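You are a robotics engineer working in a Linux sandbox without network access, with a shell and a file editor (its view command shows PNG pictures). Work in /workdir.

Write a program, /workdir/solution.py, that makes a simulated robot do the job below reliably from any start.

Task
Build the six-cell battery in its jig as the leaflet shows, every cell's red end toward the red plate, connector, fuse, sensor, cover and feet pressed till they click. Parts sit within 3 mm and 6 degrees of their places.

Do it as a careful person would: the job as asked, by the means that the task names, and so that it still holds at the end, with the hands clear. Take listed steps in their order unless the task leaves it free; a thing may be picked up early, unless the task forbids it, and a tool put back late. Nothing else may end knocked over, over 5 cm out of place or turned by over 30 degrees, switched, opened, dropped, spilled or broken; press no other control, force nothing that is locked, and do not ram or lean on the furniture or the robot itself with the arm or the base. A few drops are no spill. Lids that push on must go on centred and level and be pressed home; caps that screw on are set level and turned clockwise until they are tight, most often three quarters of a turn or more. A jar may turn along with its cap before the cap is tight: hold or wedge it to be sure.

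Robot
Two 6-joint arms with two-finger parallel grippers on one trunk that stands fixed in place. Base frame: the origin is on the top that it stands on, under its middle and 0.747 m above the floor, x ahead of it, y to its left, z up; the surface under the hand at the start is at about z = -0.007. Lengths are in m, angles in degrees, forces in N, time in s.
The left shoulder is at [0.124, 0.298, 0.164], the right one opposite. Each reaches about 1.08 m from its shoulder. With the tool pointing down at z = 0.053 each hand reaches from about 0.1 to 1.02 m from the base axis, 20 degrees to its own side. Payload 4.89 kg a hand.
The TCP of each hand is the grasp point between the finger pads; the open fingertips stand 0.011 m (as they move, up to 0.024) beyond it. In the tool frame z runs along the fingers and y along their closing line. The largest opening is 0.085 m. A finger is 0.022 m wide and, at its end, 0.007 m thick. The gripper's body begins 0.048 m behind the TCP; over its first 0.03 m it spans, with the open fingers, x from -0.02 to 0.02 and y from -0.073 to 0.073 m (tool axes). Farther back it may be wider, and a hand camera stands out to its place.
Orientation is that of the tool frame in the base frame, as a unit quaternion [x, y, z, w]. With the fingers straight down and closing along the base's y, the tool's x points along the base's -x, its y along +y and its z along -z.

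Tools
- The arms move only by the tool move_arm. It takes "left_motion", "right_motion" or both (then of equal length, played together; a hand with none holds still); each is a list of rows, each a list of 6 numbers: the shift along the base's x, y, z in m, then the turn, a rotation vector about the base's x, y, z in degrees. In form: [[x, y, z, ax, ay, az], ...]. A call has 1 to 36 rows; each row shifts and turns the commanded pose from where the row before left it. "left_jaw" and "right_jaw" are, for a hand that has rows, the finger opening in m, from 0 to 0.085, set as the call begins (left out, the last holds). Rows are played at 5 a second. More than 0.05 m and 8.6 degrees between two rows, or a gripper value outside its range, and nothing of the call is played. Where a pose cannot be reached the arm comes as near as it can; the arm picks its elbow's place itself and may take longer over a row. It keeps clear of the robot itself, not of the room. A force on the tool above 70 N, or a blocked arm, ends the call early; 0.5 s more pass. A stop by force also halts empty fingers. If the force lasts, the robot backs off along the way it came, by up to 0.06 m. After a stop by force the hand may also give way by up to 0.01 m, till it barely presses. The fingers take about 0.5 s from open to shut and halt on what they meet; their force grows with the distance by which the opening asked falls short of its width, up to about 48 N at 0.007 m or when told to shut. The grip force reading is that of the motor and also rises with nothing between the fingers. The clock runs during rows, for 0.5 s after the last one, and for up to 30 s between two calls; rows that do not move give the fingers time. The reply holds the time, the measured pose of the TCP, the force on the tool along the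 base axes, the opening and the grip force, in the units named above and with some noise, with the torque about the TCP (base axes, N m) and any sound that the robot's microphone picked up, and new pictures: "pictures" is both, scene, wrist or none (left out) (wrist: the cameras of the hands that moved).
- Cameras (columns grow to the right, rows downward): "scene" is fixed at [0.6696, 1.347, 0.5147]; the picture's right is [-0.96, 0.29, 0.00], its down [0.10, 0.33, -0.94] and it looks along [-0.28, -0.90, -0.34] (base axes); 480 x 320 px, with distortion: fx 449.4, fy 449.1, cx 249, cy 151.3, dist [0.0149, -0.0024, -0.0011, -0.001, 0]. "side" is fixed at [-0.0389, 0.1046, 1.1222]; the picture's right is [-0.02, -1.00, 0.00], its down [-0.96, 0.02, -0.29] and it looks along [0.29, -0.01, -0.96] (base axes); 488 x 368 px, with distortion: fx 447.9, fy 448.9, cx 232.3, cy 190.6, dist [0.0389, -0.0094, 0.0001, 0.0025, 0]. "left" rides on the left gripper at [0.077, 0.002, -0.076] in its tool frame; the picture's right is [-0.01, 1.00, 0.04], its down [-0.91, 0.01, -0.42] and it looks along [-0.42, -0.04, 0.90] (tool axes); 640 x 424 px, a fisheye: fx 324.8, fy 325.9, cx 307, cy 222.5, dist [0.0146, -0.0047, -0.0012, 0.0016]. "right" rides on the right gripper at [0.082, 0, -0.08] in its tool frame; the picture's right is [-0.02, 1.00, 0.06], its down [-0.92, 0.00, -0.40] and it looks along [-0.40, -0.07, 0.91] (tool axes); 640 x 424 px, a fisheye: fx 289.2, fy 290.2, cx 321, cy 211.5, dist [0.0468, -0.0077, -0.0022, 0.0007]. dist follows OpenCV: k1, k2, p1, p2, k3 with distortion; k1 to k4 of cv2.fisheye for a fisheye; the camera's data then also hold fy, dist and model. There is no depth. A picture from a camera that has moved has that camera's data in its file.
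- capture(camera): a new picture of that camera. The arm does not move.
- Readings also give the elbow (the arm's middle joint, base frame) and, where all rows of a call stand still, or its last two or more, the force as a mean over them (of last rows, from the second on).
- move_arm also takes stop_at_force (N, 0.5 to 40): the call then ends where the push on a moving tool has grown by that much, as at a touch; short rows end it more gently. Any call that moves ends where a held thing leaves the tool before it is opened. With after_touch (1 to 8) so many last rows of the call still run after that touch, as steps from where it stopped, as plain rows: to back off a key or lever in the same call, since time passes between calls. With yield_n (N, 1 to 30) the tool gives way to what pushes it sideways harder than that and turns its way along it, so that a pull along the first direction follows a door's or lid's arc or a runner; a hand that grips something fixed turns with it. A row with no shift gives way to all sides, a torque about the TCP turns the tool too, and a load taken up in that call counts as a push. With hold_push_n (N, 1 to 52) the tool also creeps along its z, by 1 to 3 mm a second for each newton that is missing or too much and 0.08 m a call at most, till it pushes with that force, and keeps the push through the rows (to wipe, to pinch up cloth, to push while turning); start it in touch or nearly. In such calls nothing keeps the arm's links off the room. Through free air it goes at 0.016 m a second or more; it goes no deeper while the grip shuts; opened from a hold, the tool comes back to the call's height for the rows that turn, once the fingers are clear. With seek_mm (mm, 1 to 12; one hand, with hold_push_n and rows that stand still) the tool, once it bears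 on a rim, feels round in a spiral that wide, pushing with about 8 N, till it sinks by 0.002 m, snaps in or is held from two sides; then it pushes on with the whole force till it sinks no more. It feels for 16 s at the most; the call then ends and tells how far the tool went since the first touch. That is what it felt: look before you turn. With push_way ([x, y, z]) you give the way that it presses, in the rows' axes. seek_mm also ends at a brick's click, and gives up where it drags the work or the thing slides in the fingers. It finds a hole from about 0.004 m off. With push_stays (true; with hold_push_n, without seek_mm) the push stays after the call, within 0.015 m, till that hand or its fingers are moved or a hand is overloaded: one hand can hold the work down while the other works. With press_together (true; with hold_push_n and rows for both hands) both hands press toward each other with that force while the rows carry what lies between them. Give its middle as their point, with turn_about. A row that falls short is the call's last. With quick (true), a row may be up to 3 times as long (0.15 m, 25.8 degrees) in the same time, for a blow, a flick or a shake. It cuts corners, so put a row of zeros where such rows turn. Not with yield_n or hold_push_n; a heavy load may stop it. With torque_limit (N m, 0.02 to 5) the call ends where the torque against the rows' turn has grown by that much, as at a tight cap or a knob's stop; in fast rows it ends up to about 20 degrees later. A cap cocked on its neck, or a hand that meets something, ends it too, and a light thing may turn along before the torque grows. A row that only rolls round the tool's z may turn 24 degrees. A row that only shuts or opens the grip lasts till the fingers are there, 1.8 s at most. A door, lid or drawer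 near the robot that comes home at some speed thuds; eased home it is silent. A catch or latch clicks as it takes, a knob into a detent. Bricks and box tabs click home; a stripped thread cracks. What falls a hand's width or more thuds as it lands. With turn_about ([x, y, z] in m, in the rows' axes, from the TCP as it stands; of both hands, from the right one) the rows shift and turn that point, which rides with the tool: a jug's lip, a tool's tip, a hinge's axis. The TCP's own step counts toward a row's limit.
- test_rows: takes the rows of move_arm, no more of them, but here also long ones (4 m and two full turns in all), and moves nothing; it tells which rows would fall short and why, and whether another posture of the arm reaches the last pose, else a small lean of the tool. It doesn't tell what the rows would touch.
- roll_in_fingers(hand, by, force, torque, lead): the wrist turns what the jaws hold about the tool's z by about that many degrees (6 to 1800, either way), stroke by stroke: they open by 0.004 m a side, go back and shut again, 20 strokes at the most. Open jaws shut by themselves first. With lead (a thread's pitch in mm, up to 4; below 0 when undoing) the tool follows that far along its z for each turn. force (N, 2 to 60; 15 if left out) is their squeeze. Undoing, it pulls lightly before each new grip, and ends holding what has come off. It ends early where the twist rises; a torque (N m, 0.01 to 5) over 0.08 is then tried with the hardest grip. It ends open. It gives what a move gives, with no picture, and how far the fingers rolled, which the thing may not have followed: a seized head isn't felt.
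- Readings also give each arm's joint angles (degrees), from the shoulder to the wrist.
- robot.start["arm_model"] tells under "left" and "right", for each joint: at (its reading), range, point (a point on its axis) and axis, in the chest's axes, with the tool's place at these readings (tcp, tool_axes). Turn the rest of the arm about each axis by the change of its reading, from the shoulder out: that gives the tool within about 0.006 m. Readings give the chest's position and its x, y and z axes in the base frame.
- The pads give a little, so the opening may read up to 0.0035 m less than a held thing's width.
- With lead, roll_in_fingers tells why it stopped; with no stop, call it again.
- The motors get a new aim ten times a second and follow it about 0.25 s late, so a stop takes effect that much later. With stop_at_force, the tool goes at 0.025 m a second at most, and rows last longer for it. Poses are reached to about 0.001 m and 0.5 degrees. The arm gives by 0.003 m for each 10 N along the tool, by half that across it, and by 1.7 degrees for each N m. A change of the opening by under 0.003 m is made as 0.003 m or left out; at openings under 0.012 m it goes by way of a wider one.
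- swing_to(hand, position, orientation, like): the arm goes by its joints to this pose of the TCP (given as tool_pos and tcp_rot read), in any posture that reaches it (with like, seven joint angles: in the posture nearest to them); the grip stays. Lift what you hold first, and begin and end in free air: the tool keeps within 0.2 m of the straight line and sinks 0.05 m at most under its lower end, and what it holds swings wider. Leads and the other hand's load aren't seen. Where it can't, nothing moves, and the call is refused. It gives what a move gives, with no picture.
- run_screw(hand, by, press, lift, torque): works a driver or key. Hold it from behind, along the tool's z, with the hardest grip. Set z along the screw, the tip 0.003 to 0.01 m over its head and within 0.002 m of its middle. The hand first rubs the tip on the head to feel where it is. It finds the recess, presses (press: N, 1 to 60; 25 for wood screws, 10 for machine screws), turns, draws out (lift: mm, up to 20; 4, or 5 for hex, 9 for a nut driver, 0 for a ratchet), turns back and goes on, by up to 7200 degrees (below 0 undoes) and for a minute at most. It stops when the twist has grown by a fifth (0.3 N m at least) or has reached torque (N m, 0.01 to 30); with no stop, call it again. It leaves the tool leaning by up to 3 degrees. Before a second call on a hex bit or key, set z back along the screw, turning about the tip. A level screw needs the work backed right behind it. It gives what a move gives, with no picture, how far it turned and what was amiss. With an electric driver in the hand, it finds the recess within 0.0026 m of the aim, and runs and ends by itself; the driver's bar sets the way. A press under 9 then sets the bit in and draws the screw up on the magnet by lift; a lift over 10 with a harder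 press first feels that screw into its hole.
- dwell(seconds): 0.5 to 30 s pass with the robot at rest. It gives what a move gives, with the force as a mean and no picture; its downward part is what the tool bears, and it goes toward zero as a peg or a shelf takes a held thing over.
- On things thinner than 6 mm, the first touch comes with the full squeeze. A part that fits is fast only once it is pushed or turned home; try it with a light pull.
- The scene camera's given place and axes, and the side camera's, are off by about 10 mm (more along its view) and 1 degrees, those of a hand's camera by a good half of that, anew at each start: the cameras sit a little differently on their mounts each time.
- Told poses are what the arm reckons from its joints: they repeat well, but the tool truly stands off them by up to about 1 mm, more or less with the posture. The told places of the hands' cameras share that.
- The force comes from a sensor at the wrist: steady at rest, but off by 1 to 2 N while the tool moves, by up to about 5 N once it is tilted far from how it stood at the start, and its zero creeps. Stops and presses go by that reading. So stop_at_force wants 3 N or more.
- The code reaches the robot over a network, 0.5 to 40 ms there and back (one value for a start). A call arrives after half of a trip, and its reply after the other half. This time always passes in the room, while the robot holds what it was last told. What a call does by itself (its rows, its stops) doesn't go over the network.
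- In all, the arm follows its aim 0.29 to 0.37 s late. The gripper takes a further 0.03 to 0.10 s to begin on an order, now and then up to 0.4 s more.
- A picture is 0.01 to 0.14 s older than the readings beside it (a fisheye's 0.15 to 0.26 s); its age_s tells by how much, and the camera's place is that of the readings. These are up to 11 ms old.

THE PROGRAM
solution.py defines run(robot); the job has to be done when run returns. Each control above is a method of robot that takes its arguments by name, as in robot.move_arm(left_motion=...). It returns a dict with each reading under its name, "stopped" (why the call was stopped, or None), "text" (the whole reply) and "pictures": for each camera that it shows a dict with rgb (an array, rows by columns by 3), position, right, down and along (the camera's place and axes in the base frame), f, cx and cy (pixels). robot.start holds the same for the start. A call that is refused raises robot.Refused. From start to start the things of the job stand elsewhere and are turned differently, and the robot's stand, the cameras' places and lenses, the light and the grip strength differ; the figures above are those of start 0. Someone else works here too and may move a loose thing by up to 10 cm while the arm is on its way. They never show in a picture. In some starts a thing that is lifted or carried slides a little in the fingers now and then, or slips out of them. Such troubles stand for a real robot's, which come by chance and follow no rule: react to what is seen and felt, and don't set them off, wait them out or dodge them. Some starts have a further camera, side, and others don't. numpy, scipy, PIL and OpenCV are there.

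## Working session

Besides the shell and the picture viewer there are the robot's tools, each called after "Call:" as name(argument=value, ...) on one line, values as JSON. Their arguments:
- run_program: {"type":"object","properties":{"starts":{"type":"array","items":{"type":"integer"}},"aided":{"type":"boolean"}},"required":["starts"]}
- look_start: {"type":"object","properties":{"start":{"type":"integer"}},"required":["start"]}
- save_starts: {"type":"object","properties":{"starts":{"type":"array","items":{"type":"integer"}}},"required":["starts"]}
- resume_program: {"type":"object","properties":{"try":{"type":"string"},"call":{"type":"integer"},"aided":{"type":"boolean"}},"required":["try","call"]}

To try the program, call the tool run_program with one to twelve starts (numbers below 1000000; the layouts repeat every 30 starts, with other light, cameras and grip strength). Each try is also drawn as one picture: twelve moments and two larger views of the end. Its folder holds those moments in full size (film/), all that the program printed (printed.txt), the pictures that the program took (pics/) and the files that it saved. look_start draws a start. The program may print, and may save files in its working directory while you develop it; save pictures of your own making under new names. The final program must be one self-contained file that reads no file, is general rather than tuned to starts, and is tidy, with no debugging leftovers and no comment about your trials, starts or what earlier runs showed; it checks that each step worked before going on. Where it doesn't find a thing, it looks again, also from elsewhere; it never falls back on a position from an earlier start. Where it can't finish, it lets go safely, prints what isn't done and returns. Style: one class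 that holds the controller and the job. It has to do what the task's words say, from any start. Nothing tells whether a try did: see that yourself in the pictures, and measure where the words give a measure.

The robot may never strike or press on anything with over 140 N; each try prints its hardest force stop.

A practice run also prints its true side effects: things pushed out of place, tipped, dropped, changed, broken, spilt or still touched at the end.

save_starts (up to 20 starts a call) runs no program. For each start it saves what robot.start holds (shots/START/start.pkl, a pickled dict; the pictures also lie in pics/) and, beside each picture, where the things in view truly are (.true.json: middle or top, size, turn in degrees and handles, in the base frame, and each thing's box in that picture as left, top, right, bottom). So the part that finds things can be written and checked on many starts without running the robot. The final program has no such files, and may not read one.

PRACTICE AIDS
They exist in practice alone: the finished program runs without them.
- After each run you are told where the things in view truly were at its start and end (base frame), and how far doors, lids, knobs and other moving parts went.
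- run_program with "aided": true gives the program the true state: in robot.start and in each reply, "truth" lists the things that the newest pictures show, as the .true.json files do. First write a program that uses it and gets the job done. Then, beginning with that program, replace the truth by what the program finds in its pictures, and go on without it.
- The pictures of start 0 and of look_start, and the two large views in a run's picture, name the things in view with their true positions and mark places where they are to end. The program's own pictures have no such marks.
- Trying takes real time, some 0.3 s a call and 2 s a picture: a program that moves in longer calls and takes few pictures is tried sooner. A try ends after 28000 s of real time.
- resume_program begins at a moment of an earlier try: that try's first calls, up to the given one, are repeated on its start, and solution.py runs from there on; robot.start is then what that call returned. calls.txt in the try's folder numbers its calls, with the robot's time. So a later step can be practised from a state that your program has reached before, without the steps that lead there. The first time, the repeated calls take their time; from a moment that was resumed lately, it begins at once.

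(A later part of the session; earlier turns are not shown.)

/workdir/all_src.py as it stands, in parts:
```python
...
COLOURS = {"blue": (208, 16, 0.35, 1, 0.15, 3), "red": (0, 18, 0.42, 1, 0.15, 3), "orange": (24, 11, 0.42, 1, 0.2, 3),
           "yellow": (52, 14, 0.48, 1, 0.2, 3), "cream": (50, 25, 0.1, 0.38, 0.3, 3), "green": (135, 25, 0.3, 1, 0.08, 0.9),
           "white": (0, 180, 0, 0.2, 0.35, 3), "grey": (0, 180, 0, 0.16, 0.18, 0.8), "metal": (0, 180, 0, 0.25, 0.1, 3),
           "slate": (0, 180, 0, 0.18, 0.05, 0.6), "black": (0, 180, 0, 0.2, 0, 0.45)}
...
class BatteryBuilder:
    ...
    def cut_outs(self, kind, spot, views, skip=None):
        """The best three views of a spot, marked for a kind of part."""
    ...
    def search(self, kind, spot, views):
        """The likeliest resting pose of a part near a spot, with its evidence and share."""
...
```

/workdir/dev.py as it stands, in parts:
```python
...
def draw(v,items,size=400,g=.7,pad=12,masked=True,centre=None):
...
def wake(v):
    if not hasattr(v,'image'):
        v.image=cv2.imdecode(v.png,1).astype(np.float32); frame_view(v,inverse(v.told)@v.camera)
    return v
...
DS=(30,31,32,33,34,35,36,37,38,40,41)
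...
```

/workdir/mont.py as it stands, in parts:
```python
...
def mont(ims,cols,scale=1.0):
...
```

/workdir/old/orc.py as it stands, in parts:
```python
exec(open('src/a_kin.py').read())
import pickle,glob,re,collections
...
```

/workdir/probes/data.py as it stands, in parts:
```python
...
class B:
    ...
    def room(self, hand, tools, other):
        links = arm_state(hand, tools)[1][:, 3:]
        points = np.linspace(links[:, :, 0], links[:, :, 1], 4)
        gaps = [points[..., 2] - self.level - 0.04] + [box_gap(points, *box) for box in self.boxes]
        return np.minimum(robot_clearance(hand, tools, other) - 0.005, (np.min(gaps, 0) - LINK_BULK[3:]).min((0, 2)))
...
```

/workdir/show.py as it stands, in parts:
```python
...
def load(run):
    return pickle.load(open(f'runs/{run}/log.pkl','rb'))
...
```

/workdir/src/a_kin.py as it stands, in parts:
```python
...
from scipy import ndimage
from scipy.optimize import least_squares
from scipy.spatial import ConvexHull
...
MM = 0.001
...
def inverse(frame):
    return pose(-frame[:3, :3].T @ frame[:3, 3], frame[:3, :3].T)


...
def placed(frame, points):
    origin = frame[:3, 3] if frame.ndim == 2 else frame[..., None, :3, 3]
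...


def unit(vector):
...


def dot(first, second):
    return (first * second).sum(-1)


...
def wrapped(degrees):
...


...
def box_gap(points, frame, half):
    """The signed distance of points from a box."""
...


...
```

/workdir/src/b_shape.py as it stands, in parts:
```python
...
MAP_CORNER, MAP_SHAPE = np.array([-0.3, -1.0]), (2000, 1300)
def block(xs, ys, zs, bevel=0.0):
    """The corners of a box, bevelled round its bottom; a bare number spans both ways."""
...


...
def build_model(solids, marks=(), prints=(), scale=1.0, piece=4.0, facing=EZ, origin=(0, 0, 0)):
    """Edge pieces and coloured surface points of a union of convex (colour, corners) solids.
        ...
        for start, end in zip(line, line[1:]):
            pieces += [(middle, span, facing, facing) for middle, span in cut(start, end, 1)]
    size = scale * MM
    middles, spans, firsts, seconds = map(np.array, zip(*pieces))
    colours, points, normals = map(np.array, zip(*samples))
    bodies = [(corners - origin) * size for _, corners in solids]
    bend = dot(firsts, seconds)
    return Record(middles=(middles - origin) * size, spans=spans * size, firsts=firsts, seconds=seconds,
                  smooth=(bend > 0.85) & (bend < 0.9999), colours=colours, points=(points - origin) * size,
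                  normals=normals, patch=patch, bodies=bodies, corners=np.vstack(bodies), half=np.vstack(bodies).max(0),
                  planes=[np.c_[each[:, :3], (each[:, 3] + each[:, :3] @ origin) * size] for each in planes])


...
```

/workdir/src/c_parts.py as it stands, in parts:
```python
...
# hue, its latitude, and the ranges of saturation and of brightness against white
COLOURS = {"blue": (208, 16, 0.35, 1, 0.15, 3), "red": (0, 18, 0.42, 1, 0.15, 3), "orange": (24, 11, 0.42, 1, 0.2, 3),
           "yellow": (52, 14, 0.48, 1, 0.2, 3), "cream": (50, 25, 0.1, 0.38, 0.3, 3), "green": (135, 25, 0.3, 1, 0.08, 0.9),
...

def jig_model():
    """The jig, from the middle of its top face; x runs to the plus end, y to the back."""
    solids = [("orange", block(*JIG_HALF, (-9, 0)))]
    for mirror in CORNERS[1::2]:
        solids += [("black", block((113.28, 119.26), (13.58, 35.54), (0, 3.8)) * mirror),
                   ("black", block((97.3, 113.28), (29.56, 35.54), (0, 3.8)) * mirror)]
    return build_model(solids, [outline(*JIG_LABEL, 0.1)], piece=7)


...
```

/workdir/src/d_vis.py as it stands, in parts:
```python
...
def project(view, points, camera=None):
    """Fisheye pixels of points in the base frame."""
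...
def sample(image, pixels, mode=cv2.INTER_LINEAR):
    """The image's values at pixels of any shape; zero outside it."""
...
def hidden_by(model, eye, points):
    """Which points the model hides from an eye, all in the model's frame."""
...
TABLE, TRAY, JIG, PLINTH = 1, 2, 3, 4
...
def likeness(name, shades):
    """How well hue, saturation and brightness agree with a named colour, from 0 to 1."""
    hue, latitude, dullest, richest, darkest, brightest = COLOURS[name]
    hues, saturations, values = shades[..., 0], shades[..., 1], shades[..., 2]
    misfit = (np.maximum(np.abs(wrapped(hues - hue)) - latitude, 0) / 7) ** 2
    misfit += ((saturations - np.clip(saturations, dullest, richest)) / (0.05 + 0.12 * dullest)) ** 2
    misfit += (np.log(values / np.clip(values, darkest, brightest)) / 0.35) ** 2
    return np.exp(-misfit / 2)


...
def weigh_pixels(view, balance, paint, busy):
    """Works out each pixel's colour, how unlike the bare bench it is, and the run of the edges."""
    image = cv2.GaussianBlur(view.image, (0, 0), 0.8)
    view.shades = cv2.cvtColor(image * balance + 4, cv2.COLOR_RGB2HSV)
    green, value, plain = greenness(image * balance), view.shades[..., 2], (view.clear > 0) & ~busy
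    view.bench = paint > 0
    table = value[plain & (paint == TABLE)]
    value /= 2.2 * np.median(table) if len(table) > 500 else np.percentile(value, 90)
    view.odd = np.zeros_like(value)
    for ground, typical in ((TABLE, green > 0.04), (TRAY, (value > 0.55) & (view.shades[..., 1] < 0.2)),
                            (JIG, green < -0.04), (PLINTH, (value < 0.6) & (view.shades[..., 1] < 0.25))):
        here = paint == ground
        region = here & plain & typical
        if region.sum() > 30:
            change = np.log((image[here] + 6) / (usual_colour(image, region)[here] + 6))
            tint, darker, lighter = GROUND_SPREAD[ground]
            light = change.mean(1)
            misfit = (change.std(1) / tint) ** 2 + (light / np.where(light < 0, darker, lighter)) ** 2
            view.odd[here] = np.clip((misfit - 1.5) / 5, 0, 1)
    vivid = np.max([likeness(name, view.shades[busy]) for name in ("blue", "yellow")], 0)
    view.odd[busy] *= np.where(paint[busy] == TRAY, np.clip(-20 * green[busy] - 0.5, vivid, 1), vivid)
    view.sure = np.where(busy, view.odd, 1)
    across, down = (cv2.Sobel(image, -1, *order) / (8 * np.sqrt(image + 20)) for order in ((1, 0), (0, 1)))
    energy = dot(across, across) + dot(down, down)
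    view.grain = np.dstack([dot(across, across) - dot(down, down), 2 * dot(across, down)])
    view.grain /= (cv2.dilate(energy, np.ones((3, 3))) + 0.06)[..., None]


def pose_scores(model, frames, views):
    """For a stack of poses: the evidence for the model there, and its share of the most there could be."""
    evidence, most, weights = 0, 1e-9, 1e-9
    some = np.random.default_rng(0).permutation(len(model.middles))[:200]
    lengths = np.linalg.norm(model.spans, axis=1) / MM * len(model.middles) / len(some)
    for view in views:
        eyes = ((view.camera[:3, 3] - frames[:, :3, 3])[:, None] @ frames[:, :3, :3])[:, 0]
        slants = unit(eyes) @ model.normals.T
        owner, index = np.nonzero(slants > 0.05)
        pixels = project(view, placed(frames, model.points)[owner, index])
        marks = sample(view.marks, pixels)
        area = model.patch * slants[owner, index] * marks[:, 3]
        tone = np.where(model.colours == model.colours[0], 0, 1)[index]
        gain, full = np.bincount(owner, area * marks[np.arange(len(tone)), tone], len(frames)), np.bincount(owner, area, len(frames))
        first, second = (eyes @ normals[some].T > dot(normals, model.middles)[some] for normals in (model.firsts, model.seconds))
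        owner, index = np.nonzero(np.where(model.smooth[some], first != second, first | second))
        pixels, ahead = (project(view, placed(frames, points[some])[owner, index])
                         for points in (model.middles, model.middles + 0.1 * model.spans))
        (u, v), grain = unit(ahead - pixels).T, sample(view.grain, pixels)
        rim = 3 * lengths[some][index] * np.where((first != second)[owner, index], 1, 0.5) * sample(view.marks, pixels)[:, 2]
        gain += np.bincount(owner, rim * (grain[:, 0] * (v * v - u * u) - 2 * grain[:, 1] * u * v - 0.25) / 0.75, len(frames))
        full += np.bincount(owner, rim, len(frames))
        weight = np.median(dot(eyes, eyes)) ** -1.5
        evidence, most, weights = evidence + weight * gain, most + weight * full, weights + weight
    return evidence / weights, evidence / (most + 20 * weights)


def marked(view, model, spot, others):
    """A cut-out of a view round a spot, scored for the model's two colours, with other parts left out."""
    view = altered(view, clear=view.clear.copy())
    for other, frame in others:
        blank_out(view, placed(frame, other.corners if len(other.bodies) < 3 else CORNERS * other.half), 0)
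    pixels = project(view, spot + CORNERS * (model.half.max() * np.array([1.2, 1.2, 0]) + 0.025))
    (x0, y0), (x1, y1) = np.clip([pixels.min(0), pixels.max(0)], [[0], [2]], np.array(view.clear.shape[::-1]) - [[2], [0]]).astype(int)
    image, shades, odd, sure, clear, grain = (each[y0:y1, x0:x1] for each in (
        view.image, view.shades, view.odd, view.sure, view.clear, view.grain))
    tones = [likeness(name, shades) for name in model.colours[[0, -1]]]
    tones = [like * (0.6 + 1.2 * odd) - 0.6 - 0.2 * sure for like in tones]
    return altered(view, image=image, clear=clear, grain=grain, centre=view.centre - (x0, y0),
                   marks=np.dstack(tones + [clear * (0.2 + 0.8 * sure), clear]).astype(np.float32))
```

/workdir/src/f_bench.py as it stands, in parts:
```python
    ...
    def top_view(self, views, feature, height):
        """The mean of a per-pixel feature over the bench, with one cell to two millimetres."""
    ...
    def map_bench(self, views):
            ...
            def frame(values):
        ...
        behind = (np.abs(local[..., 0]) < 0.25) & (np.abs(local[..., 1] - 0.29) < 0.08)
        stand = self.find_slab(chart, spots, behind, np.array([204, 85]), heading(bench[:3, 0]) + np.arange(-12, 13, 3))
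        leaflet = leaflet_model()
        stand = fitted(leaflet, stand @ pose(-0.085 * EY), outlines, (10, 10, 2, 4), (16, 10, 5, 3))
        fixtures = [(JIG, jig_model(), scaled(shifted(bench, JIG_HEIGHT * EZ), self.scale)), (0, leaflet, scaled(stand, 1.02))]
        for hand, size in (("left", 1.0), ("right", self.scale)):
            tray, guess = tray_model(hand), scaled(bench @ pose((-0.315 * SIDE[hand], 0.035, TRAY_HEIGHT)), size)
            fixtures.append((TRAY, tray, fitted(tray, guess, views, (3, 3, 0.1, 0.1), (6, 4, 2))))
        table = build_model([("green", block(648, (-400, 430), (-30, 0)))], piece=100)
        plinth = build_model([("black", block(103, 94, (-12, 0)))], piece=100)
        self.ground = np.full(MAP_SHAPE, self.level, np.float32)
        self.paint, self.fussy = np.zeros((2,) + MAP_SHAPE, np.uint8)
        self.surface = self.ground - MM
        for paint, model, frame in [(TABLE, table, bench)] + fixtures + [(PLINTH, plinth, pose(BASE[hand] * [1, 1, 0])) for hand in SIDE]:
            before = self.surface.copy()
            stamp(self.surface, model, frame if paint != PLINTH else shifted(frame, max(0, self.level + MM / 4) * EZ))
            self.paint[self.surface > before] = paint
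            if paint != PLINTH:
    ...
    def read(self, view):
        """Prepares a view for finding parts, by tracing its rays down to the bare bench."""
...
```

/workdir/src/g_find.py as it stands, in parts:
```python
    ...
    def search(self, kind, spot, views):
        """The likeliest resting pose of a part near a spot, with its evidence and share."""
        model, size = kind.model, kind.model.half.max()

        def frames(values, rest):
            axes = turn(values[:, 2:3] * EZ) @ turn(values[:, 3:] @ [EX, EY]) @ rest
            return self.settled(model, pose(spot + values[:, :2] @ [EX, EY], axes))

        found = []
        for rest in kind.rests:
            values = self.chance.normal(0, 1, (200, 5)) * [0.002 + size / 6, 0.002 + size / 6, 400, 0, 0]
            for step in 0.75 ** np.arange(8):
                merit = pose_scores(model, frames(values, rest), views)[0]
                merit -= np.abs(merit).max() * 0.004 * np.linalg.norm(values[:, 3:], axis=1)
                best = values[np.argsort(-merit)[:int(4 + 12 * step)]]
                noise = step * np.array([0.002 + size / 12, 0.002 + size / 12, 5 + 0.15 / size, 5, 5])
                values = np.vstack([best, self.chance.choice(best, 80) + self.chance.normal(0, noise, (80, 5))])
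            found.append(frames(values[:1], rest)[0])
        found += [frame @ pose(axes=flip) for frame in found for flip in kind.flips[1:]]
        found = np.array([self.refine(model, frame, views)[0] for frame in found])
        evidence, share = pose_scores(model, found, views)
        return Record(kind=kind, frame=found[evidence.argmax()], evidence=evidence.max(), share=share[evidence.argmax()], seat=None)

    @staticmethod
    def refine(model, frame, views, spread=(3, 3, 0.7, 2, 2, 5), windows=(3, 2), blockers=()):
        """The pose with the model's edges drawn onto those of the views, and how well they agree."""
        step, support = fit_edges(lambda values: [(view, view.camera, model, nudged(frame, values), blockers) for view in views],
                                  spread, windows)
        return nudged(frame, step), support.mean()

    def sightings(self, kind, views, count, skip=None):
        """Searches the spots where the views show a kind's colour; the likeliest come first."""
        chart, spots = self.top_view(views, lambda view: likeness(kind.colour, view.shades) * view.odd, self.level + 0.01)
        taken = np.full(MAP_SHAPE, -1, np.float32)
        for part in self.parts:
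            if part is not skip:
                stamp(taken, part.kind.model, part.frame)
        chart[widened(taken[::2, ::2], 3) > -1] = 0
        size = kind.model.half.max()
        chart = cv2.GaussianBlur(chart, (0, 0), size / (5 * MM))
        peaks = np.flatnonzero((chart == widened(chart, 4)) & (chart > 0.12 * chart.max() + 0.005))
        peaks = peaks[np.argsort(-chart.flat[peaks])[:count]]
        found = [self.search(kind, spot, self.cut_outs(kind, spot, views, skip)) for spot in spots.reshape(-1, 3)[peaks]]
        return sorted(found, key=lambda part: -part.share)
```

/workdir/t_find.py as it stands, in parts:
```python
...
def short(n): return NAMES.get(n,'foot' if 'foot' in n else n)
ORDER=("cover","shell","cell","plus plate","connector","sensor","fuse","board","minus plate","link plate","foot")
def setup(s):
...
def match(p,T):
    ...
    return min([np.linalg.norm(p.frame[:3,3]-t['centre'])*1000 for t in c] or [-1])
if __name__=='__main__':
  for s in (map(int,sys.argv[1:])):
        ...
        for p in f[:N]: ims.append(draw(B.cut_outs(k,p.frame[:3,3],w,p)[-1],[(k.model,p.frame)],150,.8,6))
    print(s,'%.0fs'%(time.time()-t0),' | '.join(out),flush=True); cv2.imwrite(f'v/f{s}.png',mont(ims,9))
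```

View /workdir/v/a.png

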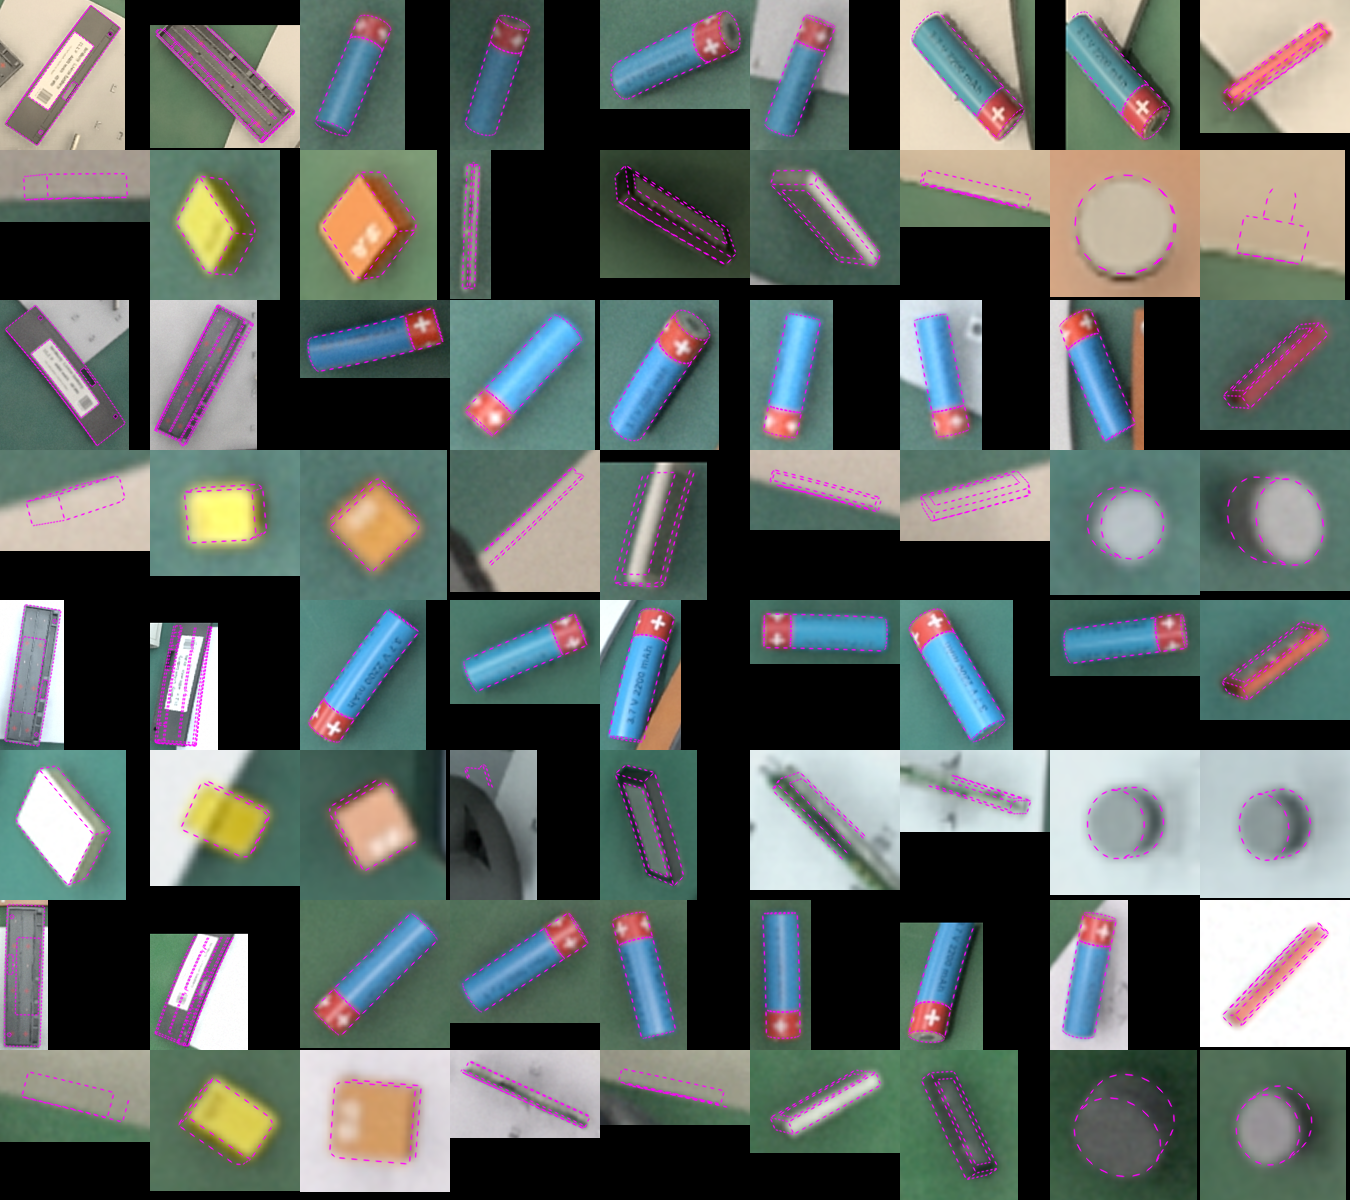

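```bash
cd /workdir && python - <<'E'
p='src/d_vis.py'; s=open(p).read()
s=s.replace("tone = np.where(model.colours == model.colours[0], 0, 1)[index]","tone = model.tones[index]").replace("for name in model.colours[[0, -1]]]","for name in model.colours]")
open(p,'w').write(s)
p='src/b_shape.py'; s=open(p).read()
s=s.replace("colours=colours, points=","colours=(solids[0][0], (prints or solids)[-1][0]),\n                  tones=(colours != solids[0][0]).astype(int), points=")
open(p,'w').write(s)
p='src/f_bench.py'; s=open(p).read()
s=s.replace("""        table = build_model([("green", block(648, (-400, 430), (-30, 0)))], piece=100)
""","""        across = np.abs(local[..., 0]) < 0.6
        front = np.histogram(local[across][:, 1] / MM, np.arange(-600, 0), weights=chart[across])[0].cumsum().argmax() - 590
        table = build_model([("green", block(645, (front, 430), (-30, 0)))], piece=100)
""")
open(p,'w').write(s)
E
cat > t2.py <<'E'
from t_find import *
for s in map(int,sys.argv[1:]):
    B,w,vs,T=setup(s); R=[]; ims=[]
    print(s,'front',placed(inverse(B.bench),np.c_[np.argwhere(B.paint==TABLE)[::50,::-1]*MM+MAP_CORNER,np.zeros(len(np.argwhere(B.paint==TABLE)[::50]))])[:,1].min().round(3),'parts y',min(placed(inverse(B.bench),t['centre'])[1] for t in T).round(3))
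    for n in ORDER:
        k=B.kinds[n]
        for t in [t for t in T if short(t['name'])==n]:
            c=np.array(t['centre']); cl=[B.read(wake(v)) for v in vs if len(v.tag)==2 and np.linalg.norm(c-v.tag[1])<.004]
            p=B.search(k,c,B.cut_outs(k,c,w+cl)); B.parts.append(p)
            ims.append(draw(B.cut_outs(k,c,w+cl,p)[-1],[(k.model,p.frame)],150,.8,6))
            for far,V in enumerate((cl,w)):
              for v in sorted(V,key=lambda v:np.linalg.norm(v.camera[:3,3]-c))[:3]:
                eye=placed(inverse(p.frame),v.camera[:3,3]); m=k.model; ok=(unit(eye)@m.normals.T>.3)&~hidden_by(m,eye,m.points); px=project(v,placed(p.frame,m.points)); ok&=sample(v.clear,px)>0
                R+=[(s,n,m.colours[tn],far,*sh,mx) for tn,sh,mx in zip(m.tones[ok],sample(v.shades,px[ok],cv2.INTER_NEAREST),sample(v.image,px[ok]).max(1))]
            for v in cl:
                for a in ('image','shades','odd','sure','grain'): delattr(v,a)
    pickle.dump((R,[(p.kind.name,p.frame,p.share) for p in B.parts]),open(f'/tmp/st{s}.pkl','wb')); cv2.imwrite(f'v/f{s}.png',mont(ims,16))
E
cat > t3.py <<'E'
from dev import *
R=sum([pickle.load(open(f'/tmp/st{s}.pkl','rb'))[0] for s in DS],[])
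for key in dict.fromkeys((r[1],r[2]) for r in R):
    A=np.array([(r[0],)+r[3:] for r in R if r[1:3]==key]); h=wrapped(A[:,2]-COLOURS[key[1]][0])+COLOURS[key[1]][0]; q=(5,25,50,75,95)
    print(key,len(A),'h',np.percentile(h,q).round(0),'s',np.percentile(A[:,3],q),'v',np.percentile(A[:,4],q),'blown %.2f'%(A[:,5]>250).mean(),'like',np.sort([likeness(key[1],A[A[:,0]==s][:,2:5]).mean() for s in DS])[[0,1,5]])
E
export OMP_NUM_THREADS=1 OPENBLAS_NUM_THREADS=1; (python t2.py 30 31 32 36 37 38 & python t2.py 33 34 35 40 41; wait); python t3.py
```

```text
33 front -0.381 parts y -0.184
34 front -0.381 parts y -0.208
35 front -0.381 parts y -0.205
40 front -0.38 parts y -0.226
41 front -0.379 parts y -0.166
30 front -0.38 parts y -0.208
31 front -0.38 parts y -0.201
32 front -0.38 parts y -0.185
36 front -0.381 parts y -0.163
37 front -0.38 parts y -0.232
38 front -0.381 parts y -0.208
('cover', 'black') 1656 h [-166. -114.   50.  116.  167.] s [0.01 0.02 0.02 0.04 0.08] v [0.2  0.29 0.35 0.42 0.63] blown 0.00 like [0.73 0.86 0.98]
('cover', 'white') 875 h [-131.   -0.   45.   79.  141.] s [0.01 0.03 0.04 0.07 0.09] v [0.61 0.84 0.99 1.13 1.37] blown 0.18 like [0.94 1.   1.  ]
('shell', 'slate') 1145 h [-168. -155. -145. -132.    8.] s [0.02 0.04 0.06 0.08 0.12] v [0.2  0.34 0.44 0.53 0.67] blown 0.00 like [0.93 0.95 0.97]
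('cell', 'blue') 9254 h [195. 202. 204. 207. 211.] s [0.37 0.55 0.62 0.68 0.75] v [0.37 0.55 0.68 0.83 1.01] blown 0.03 like [0.94 0.97 0.98]
('cell', 'red') 2835 h [-27.  -3.   2.   7. 104.] s [0.09 0.3  0.51 0.64 0.76] v [0.33 0.55 0.72 0.88 1.07] blown 0.04 like [0.6  0.64 0.76]
('plus plate', 'red') 721 h [-10.  -4.   2.  10.  37.] s [0.2  0.45 0.55 0.64 0.74] v [0.28 0.47 0.63 0.77 0.92] blown 0.01 like [0.74 0.75 0.88]
('plus plate', 'metal') 238 h [-50.  10.  30.  67. 130.] s [0.02 0.06 0.13 0.2  0.34] v [0.27 0.32 0.38 0.47 0.57] blown 0.00 like [0.62 0.81 0.98]
('connector', 'cream') 1752 h [37. 44. 48. 60. 84.] s [0.09 0.17 0.21 0.25 0.29] v [0.41 0.75 0.88 1.03 1.16] blown 0.11 like [0.   0.89 0.96]
('sensor', 'yellow') 2121 h [44. 48. 53. 57. 67.] s [0.41 0.52 0.59 0.69 0.78] v [0.32 0.62 0.82 0.93 1.07] blown 0.04 like [0.86 0.94 0.95]
('fuse', 'orange') 1792 h [17. 24. 26. 30. 43.] s [0.22 0.43 0.57 0.68 0.79] v [0.4  0.63 0.82 0.95 1.18] blown 0.08 like [0.66 0.82 0.94]
('board', 'white') 675 h [ 33.  45.  59.  81. 116.] s [0.03 0.06 0.07 0.09 0.14] v [0.35 0.46 0.57 0.72 0.9 ] blown 0.01 like [0.78 0.96 1.  ]
('board', 'green') 788 h [ 74. 109. 126. 134. 152.] s [0.08 0.16 0.26 0.35 0.46] v [0.2  0.28 0.39 0.5  0.65] blown 0.00 like [0.24 0.27 0.56]
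('minus plate', 'black') 546 h [-161.   78.  126.  143.  160.] s [0.01 0.03 0.09 0.24 0.39] v [0.1  0.16 0.23 0.29 0.43] blown 0.00 like [0.69 0.69 0.79]
('minus plate', 'metal') 186 h [ 98. 122. 128. 134. 142.] s [0.09 0.13 0.17 0.22 0.27] v [0.12 0.22 0.27 0.33 0.4 ] blown 0.00 like [0.79 0.98 1.  ]
('link plate', 'white') 1265 h [-125.   43.   66.   96.  147.] s [0.02 0.05 0.07 0.1  0.15] v [0.34 0.56 0.77 0.92 1.11] blown 0.08 like [0.99 0.99 1.  ]
('link plate', 'metal') 547 h [-144.   92.  116.  128.  150.] s [0.02 0.03 0.07 0.14 0.18] v [0.26 0.32 0.44 0.55 0.94] blown 0.01 like [1. 1. 1.]
('foot', 'grey') 908 h [-170. -150. -132.  106.  169.] s [0.01 0.02 0.03 0.05 0.1 ] v [0.23 0.41 0.55 0.72 0.81] blown 0.00 like [0.95 0.98  nan]
('foot', 'slate') 4 h [126. 127. 128. 134. 148.] s [0.16 0.16 0.21 0.29 0.35] v [0.11 0.12 0.14 0.17 0.19] blown 0.00 like [0.43 1.    nan]/workdir/t3.py:5: RuntimeWarning: Mean of empty slice.
  print(key,len(A),'h',np.percentile(h,q).round(0),'s',np.percentile(A[:,3],q),'v',np.percentile(A[:,4],q),'blown %.2f'%(A[:,5]>250).mean(),'like',np.sort([likeness(key[1],A[A[:,0]==s][:,2:5]).mean() for s in DS])[[0,1,5]])
numpy/_core/_methods.py:144: RuntimeWarning: invalid value encountered in scalar divide
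  ret = ret.dtype.type(ret / rcount)
```

```bash
cd /workdir && python - <<'E'
p='src/f_bench.py'; s=open(p).read()
s=s.replace("""        across = np.abs(local[..., 0]) < 0.6
        front = np.histogram(local[across][:, 1] / MM, np.arange(-600, 0), weights=chart[across])[0].cumsum().argmax() - 590
        table = build_model([("green", block(645, (front, 430), (-30, 0)))], piece=100)
""","""        table = build_model([("green", block(640, (-380, 425), (-30, 0)))], piece=100)
""")
open(p,'w').write(s)
p='src/c_parts.py'; s=open(p).read()
a=s.index('COLOURS = '); b=s.index('def jig_model')
s=s[:a]+'''COLOURS = {"blue": (205, 14, 0.35, 1, 0.2, 3), "red": (0, 12, 0.4, 1, 0.2, 3), "orange": (26, 9, 0.38, 1, 0.3, 3),
           "yellow": (54, 12, 0.45, 1, 0.25, 3), "cream": (55, 22, 0.13, 0.34, 0.35, 3), "green": (128, 25, 0.2, 1, 0.12, 0.7),
           "white": (0, 180, 0, 0.15, 0.42, 3), "grey": (0, 180, 0, 0.11, 0.22, 0.82), "metal": (0, 180, 0, 0.25, 0.12, 1.1),
           "slate": (0, 180, 0, 0.15, 0.08, 0.62), "black": (0, 180, 0, 0.22, 0, 0.45)}


'''+s[b:]
open(p,'w').write(s)
p='src/d_vis.py'; s=open(p).read()
s=s.replace("""    green, value, plain =""","""    view.shades[image.min(-1) > 240, :2] = COLOURS["cream"][0], COLOURS["cream"][2]
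    green, value, plain =""")
s=s.replace("/ 0.35) ** 2","/ 0.28) ** 2")
a=s.index('def pose_scores'); b=s.index('def marked')
s=s[:a]+'''def pose_scores(model, frames, views):
    """For a stack of poses: the evidence for the model there, and its share of the most there could be."""
    evidence, most, weights = np.zeros(len(frames)), 1e-9, 1e-9
    some = np.random.default_rng(0).permutation(len(model.middles))[:200]
    lengths = np.linalg.norm(model.spans[some], axis=1) / MM * len(model.middles) / len(some)
    for view in views:
        eyes = ((view.camera[:3, 3] - frames[:, :3, 3])[:, None] @ frames[:, :3, :3])[:, 0]
        slants = unit(eyes) @ model.normals.T
        owner, index = np.nonzero(slants > 0.05)
        marks = sample(view.marks, project(view, placed(frames, model.points)[owner, index]))
        faces = owner, model.patch * slants[owner, index], marks[:, 3], marks[np.arange(len(index)), model.tones[index]]
        first, second = (eyes @ normals[some].T > dot(normals, model.middles)[some] for normals in (model.firsts, model.seconds))
        owner, index = np.nonzero(np.where(model.smooth[some], first != second, first | second))
        pixels, ahead = (project(view, placed(frames, points[some])[owner, index])
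                         for points in (model.middles, model.middles + 0.1 * model.spans))
        (u, v), grain = unit(ahead - pixels).T, sample(view.grain, pixels)
        edges = (owner, lengths[index] * np.where((first != second)[owner, index], 3, 1.2), sample(view.marks, pixels)[:, 2],
                 (grain[:, 0] * (v * v - u * u) - 2 * grain[:, 1] * u * v - 0.25) / 0.75)
        weight = np.median(dot(eyes, eyes)) ** -1.5
        weights += weight
        for owner, area, seen, agreement in (faces, edges):
            evidence += weight * np.bincount(owner, area * seen * agreement, len(frames))
            most += weight * np.bincount(owner, area * (0.3 + 0.7 * seen), len(frames))
    return evidence / weights, evidence / most


'''+s[b:]
s=s.replace("like * (0.6 + 1.2 * odd) - 0.6 - 0.2 * sure","like * (0.7 + 1.1 * odd) - 0.7 - 0.1 * sure")
open(p,'w').write(s)
p='src/g_find.py'; s=open(p).read()
s=s.replace('''        found = [self.search(kind, spot, self.cut_outs(kind, spot, views, skip)) for spot in spots.reshape(-1, 3)[peaks]]
        return sorted(found, key=lambda part: -part.share)
''','''        return [self.search(kind, spot, self.cut_outs(kind, spot, views, skip)) for spot in spots.reshape(-1, 3)[peaks]]

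    def missing(self, name):
        return len(self.kinds[name].seats) - sum(part.kind.name == name for part in self.parts)

    def take_stock(self, views):
        """Adds the missing parts that the views show; where kinds compete for a spot the better fit wins."""
        self.rest = []
        for names in (("cover", "shell"), ("cell",), ("plus plate", "fuse", "sensor"), self.kinds):
            found = [part for name in names if self.missing(name)
                     for part in self.sightings(self.kinds[name], views, self.missing(name) + 5) if part.share > 0.12]
            kept = []
            for part in sorted(found, key=lambda part: -part.evidence * part.share):
                if not any(overlap(part, other) for other in kept + self.parts):
                    kept.append(part)
            for part in sorted(kept, key=lambda part: -part.share):
                if self.missing(part.kind.name):
                    self.parts.append(part)
            self.rest += found
''')
open(p,'w').write(s)
open('src/b_shape.py','a').write('''

def overlap(first, second):
    """Whether two parts would take up much the same room."""
    return any(np.mean(box_gap(placed(a.frame, a.kind.model.points), b.frame, b.kind.model.half) < 2 * MM) > 0.4
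               for a, b in ((first, second), (second, first)))
''')
p='t_find.py'; s=open(p).read()
s=s[:s.index("if __name__")]+'''def report(B,w,T,s):
    out=[]; ims=[]
    for n in ORDER:
        k=B.kinds[n]; f=[p for p in B.parts if p.kind is k]
        nxt=max([q.share for q in B.rest if q.kind is k and not any(overlap(q,p) for p in B.parts)] or [0])
        riv=max([(q.evidence*q.share/(p.evidence*p.share),q.kind.name[:4]) for p in f for q in B.rest if q.kind is not k and overlap(p,q)] or [(0,'')])
        out.append((n[:4]+' %.2f'%min([p.share for p in f] or [0])+''.join('!%d'%match(p,T) for p in f if match(p,T)>3.5 and n!='foot')+' MISS'*B.missing(n)+('/%.2f'%nxt if nxt else '')+(' (%.2f %s)'%riv if riv[0]>.5 else '')).replace('0.','.'))
        for p in f: ims.append(draw(B.cut_outs(k,p.frame[:3,3],w,p)[-1],[(k.model,p.frame)],150,.8,6))
    cv2.imwrite(f'v/f{s}.png',mont(ims,9)); return ' | '.join(out)
if __name__=='__main__':
  for s in (map(int,sys.argv[1:])):
    B,w,vs,T=setup(s); t0=time.time(); B.take_stock(w); print(s,'%.0fs'%(time.time()-t0),report(B,w,T,s),flush=True)
'''
open(p,'w').write(s)
E
cat > par.sh <<'E'
#!/bin/bash
# usage: par.sh script.py args...  (splits args over 2 procs)
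export OMP_NUM_THREADS=1 OPENBLAS_NUM_THREADS=1 OPENCV_FOR_THREADS_NUM=1
f=$1; shift; a=(); b=(); i=0
for x in "$@"; do if ((i++%2)); then b+=($x); else a+=($x); fi; done
(python $f "${a[@]}" 2>&1 & python $f "${b[@]}" 2>&1; wait) | sort -s -n -k1,1
E
chmod +x par.sh; ./par.sh t_find.py 30 31 32 33 34 35 36 37 38 40 41
```

```text
30 14s cove .80 | shel .60!4 (.87 cove) | cell .51 | plus .53 | conn .57 | sens .60 | fuse .69 | boar .37 (.52 link) | minu .42/.23 | link .46 MISS | foot .41
31 15s cove .55 | shel .62 | cell .52 | plus .50 | conn .72 | sens .57 | fuse .73 | boar .41/.26 (.54 link) | minu .46/.25 | link .23!6!355/.18 | foot .45/.12
32 14s cove .77 | shel .60!11 (.83 cove) | cell .62 | plus .41 | conn .45 | sens .63 | fuse .79 | boar .41!3 | minu .43 | link .43!158/.41 (33.89 cove) | foot .44/.35
33 14s cove .50/.36 (.94 shel) | shel .62 (.88 cove) | cell .69 | plus .42 | conn .59 | sens .56 | fuse .67 | boar .40 (.53 link) | minu .48/.24 | link .18!5!544 | foot .53
34 13s cove .58!5 | shel .50!6 (.95 cove) | cell .59 | plus .50 | conn .58 | sens .66 | fuse .70 | boar .00 MISS/.23 | minu .50/.35 | link .46/.27 | foot .33/.19 (5.81 minu)
35 15s cove .73!175 (.96 shel) | shel .39!173 (1.66 cove) | cell .60 | plus .59 | conn .56 | sens .64 | fuse .61 | boar .39 (.59 link) | minu .00 MISS | link .00 MISS MISS | foot .00 MISS MISS
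36 15s cove .68 (.61 shel) | shel .65 (.85 cove) | cell .48 | plus .53 | conn .27/.17 | sens .59 | fuse .60 | boar .45 | minu .00 MISS | link .00 MISS MISS | foot .00 MISS MISS
37 13s cove .70 (.54 shel) | shel .66 (.67 cove) | cell .59 | plus .53 | conn .57 | sens .64 | fuse .70 | boar .00 MISS/.38 | minu .59/.51 (.76 link) | link .56/.45 (.50 minu) | foot .41/.33
38 15s cove .69/.38 (.74 shel) | shel .62 (.59 cove) | cell .54 | plus .33 | conn .00 MISS/.26 | sens .57 | fuse .35 | boar .00 MISS/.23 | minu .48/.41 | link .32/.31 (.51 minu) | foot .35/.21
40 15s cove .69 | shel .72 (.51 cove) | cell .51 | plus .45 | conn .26 | sens .66 | fuse .65 | boar .43 | minu .29/.12 | link .35 (.60 minu) | foot .48/.13
41 15s cove .51!6 (.69 shel) | shel .30!7 | cell .65 | plus .46 | conn .74 | sens .69 | fuse .66 | boar .33!813/.17 (2.45 cove) | minu .44/.35 | link .31!152/.25 | foot .34
```

```bash
cd /workdir && cat > t1.py <<'E'
from t_find import *
ims=[]
for s in map(int,sys.argv[1:]):
    B,w,vs,T=setup(s); c,_=B.top_view(w,lambda v:v.odd,B.level+.01); sure,_=B.top_view(w,lambda v:v.sure*v.bench,B.level+.01)
    ims.append((np.dstack([c*255+(1-sure)*90,c*255,c*255]).clip(0,255).astype(np.uint8)).transpose(1,0,2)[520:130:-1,850:150:-1])
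cv2.imwrite('v/a.png',mont(ims,2))
E
python t1.py 35 36 38 41
```

```text
(no output)
```

View /workdir/v/a.png

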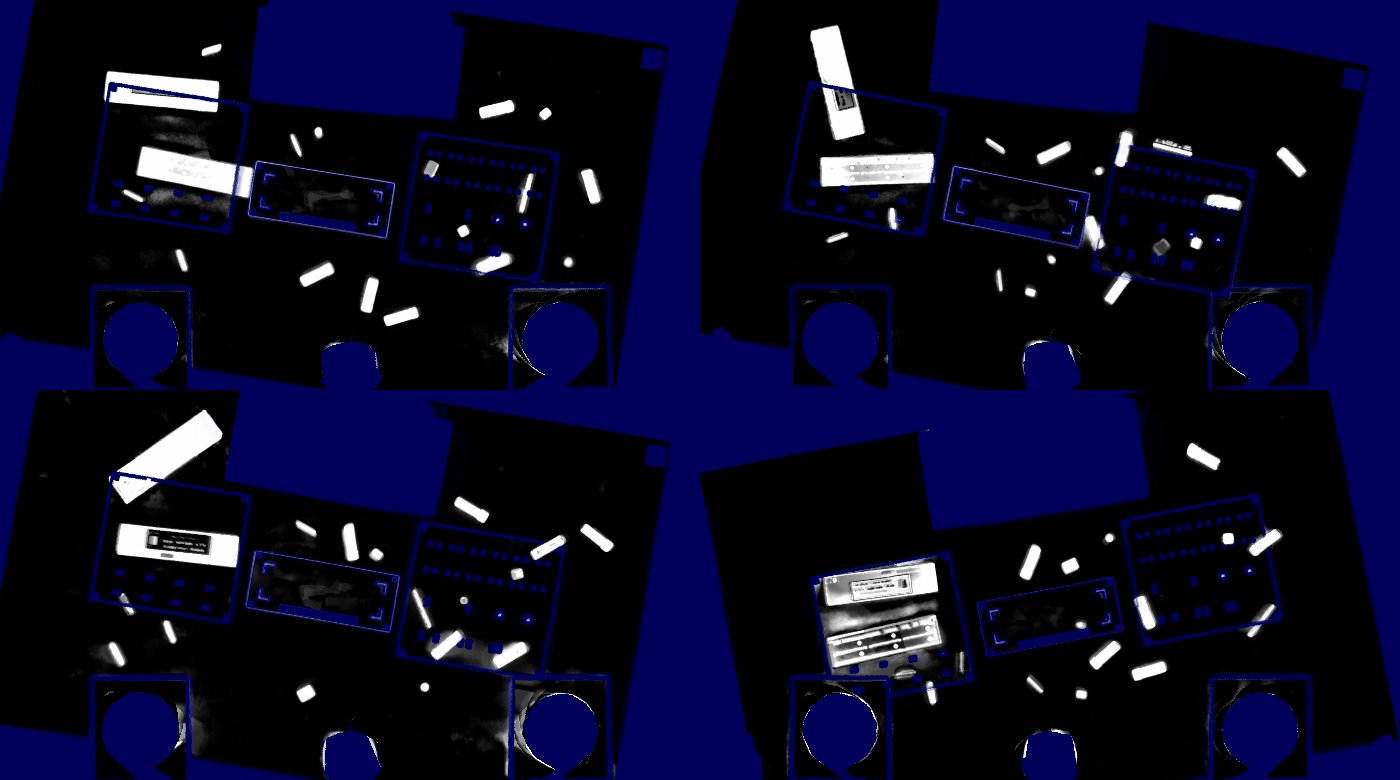

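```bash
cd /workdir && cat > t2.py <<'E'
from t_find import *
s=int(sys.argv[1])
B,w,vs,T=setup(s); B.take_stock(w)
for n in sys.argv[2:]:
    k=B.kinds[n]; keep=B.parts; B.parts=[p for p in keep if p.kind.name in ('shell','cover','cell') and n not in ('shell','cover')]
    print(n,[t['centre'] for t in T if short(t['name'])==n])
    for p in B.sightings(k,w,8): print('  ',(p.frame[:3,3]*1000).round(),'%.0f %.2f'%(p.evidence,p.share),'%.0f'%match(p,T))
    B.parts=keep
E
python t2.py 36 "minus plate" foot; python t2.py 35 cover shell
```

```text
minus plate [[0.45, 0.111, 0.007]]
   [452. 111.   6.] 509 0.45 2
   [267. 425.   8.] 301 0.27 364
   [177. 102.   9.] 323 0.32 273
   [304. 314.  14.] 408 0.33 250
   [225.   3.   4.] 66 0.05 250
   [59. 26.  8.] 197 0.26 400
   [ 393. -100.    9.] 27 0.02 218
   [ 437. -265.    2.] 229 0.18 376
foot []
   [398. -96.   7.] 206 0.41 -1
   [221.  -2.   7.] 208 0.42 -1
   [258. 435.   8.] 67 0.15 -1
   [266. 414.   7.] 59 0.13 -1
   [ 443. -259.    7.] 96 0.21 -1
   [ 447. -211.    6.] 91 0.20 -1
   [166.  99.   6.] 54 0.13 -1
   [182. 108.   7.] 56 0.13 -1
cover [[0.558, 0.378, 0.006]]
   [397. 316.   7.] 9548 0.69 173
   [559. 376.   8.] 6842 0.54 3
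   [559. 376.   8.] 7002 0.57 3
shell [[0.397, 0.311, 0.011]]
   [396. 311.  12.] 11308 0.68 2
   [556. 377.  12.] 6570 0.38 172
   [558. 377.  11.] 6571 0.38 174
```

```bash
cd /workdir && cat > t3.py <<'E'
from t_find import *
s=int(sys.argv[1])
B,w,vs,T=setup(s); B.take_stock(w)
for p in B.rest:
    if p.kind.name not in ('cell',): print(p.kind.name,(p.frame[:3,3]*1000).round(),'%.0f %.2f'%(p.evidence,p.share),'%.0f'%match(p,T),'*'*any(p is q for q in B.parts))
E
python t3.py 36
```

```text
cover [401. 345.  12.] 8932 0.67 193 
cover [576. 427.  13.] 7728 0.68 2 *
shell [401. 357.  21.] 10358 0.58 13 
shell [575. 427.  15.] 7218 0.44 193 
plus plate [304. 314.  14.] 653 0.53 1 *
fuse [ 255. -291.   10.] 345 0.60 3 *
sensor [157.  40.   4.] 310 0.59 1 *
shell [401. 346.  16.] 10965 0.65 2 *
minus plate [424. 265.  12.] 759 0.56 156 
minus plate [424. 293.  10.] 732 0.52 184 
minus plate [424. 273.  12.] 760 0.54 164 
minus plate [419. 436.   9.] 739 0.52 327 
minus plate [422. 333.  10.] 757 0.54 223 
minus plate [382. 338.  13.] 522 0.37 237 
link plate [377. 434.   9.] 653 0.47 111 
link plate [388. 280.   9.] 588 0.43 190 
link plate [382. 293.   9.] 572 0.42 176 
link plate [381. 337.   9.] 553 0.40 146 
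link plate [ 439. -257.    7.] 444 0.40 442 
link plate [ 447. -225.    8.] 479 0.43 423 
board [374. 408.  19.] 383 0.23 659 
board [ 449. -246.    4.] 1097 0.45 2 *
connector [ 246. -223.   10.] 267 0.27 2 *
connector [ 246. -222.   10.] 265 0.26 2 
connector [178. 101.  11.] 119 0.17 332 
foot [377. 425.  13.] 149 0.31 -1 
foot [377. 443.  13.] 159 0.33 -1 
foot [420. 422.  12.] 173 0.36 -1 
foot [417. 442.  13.] 171 0.36 -1 
foot [427. 243.  12.] 187 0.39 -1 
foot [422. 299.  13.] 181 0.38 -1 
foot [421. 323.  12.] 185 0.38 -1 
```

```bash
cd /workdir && python - <<'E'
p='src/a_kin.py'; s=open(p).read()
s=s.replace("from scipy.optimize import least_squares","from scipy.optimize import linear_sum_assignment")
open(p,'w').write(s)
p='src/d_vis.py'; s=open(p).read()
s=s.replace("""    view.odd = np.zeros_like(value)
""","""    view.odd = np.zeros_like(value)
    white = np.percentile(np.r_[value[plain & (paint == TRAY)], 1], 80)
""").replace("(TRAY, (value > 0.55)","(TRAY, (value > 0.68 * white)")
s=s.replace("""    vivid = np.max([likeness(name, view.shades[busy]) for name in ("blue", "yellow")], 0)
""","""    vivid = np.max([likeness(name, view.shades[busy]) for name in ("blue", "yellow")], 0) ** 4
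""")
open(p,'w').write(s)
p='src/g_find.py'; s=open(p).read()
s=s.replace("""            for step in 0.75 ** np.arange(8):
""","""            stride = 0.002 + size / 12
            noise = np.r_[stride, stride, 75 * stride / size, np.minimum(0.14 / (np.abs(rest) @ model.half)[1::-1], 5)]
            for step in 0.75 ** np.arange(3.5 * np.log(stride / 0.0003)):
""").replace("""                noise = step * np.array([0.002 + size / 12, 0.002 + size / 12, 5 + 0.15 / size, 5, 5])
                values = np.vstack([best, self.chance.choice(best, 80) + self.chance.normal(0, noise, (80, 5))])
""","""                change = self.chance.normal(0, step * noise, (80, 5)) * (self.chance.random((80, 5)) < 0.7)
                values = np.vstack([best, self.chance.choice(best, 80) + change])
""").replace("windows=(3, 2), blockers","windows=(4, 3, 2), blockers")
a=s.index("            kept = []"); 
s=s[:a]+'''            rivals = []
            for part in sorted(found, key=lambda part: -part.evidence * part.share):
                group = next((group for group in rivals if overlap(part, group[0])), None)
                if group:
                    group.append(part)
                else:
                    rivals.append([part])
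            wanted = [name for name in names for _ in range(self.missing(name))]
            picks = [[next((part for part in group if part.kind.name == name), None) for group in rivals] for name in wanted]
            merits = np.array([[part.share ** 2 * part.evidence / (group[0].share * group[0].evidence) if part else 0
                                for part, group in zip(row, rivals)] for row in picks], ndmin=2)
            self.parts += [picks[row][column] for row, column in zip(*linear_sum_assignment(-merits)) if merits[row, column] > 0.12]
            self.rest += found
'''
open(p,'w').write(s)
E
./par.sh t_find.py 30 31 32 33 34 35 36 37 38 40 41
```

```text
30 17s cove .83 (.51 shel) | shel .61 (.84 cove) | cell .49 | plus .53 | conn .56 | sens .59 | fuse .68 | boar .39 | minu .44/.22 | link .45 | foot .41
31 18s cove .45!13 (.53 shel) | shel .65 | cell .53 | plus .49 | conn .72 | sens .56 | fuse .73 | boar .42 | minu .47/.21 | link .41!417/.38 (7.67 shel) | foot .46/.21
32 19s cove .77 | shel .70 (.75 cove) | cell .62 | plus .42 | conn .45 | sens .63 | fuse .78 | boar .46 | minu .39 | link .44 (.67 minu) | foot .44/.18
33 19s cove .25!106/.23 | shel .64 (.86 cove) | cell .68 | plus .43 | conn .60/.29 | sens .56 | fuse .67 | boar .41/.17 | minu .49/.47 | link .34!195!179/.29 (11.87 shel) | foot .54/.37
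34 18s cove .81 | shel .55!3 (.83 cove) | cell .57 | plus .51 | conn .58 | sens .66 | fuse .69 | boar .23 (.77 minu) | minu .48/.22 | link .00 MISS MISS | foot .00 MISS MISS
35 18s cove .59 (.59 shel) | shel .69 (.91 cove) | cell .59 | plus .58 | conn .56 | sens .69 | fuse .61 | boar .38 | minu .39 | link .49 | foot .39
36 17s cove .54!5 (.90 shel) | shel .70 (.84 cove) | cell .48 | plus .53 | conn .27 | sens .61 | fuse .59 | boar .44 | minu .45!417/.44 (14.76 shel) | link .43 | foot .42/.20
37 17s cove .70 | shel .66 (.81 cove) | cell .58 | plus .55 | conn .54 | sens .64 | fuse .70 | boar .39 (1.04 minu) | minu .59 (.79 link) | link .56 (.52 minu) | foot .41
38 17s cove .69 (.63 shel) | shel .64 (.66 cove) | cell .53 | plus .33 | conn .26 (1.37 link) | sens .58 | fuse .36 | boar .30 (.99 minu) | minu .51/.20 | link .30/.28 (.52 minu) | foot .34/.14
40 18s cove .67 | shel .69!6 (.69 cove) | cell .51 | plus .44 | conn .26 (.67 link) | sens .67 | fuse .63 | boar .43 | minu .30 | link .32/.30 (.73 minu) | foot .49
41 16s cove .51 (.87 shel) | shel .37!6 | cell .64 | plus .48 | conn .74 | sens .69 | fuse .68 | boar .41!830 (12.53 shel) | minu .43/.17 | link .25!619/.16 (.59 minu) | foot .35
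```

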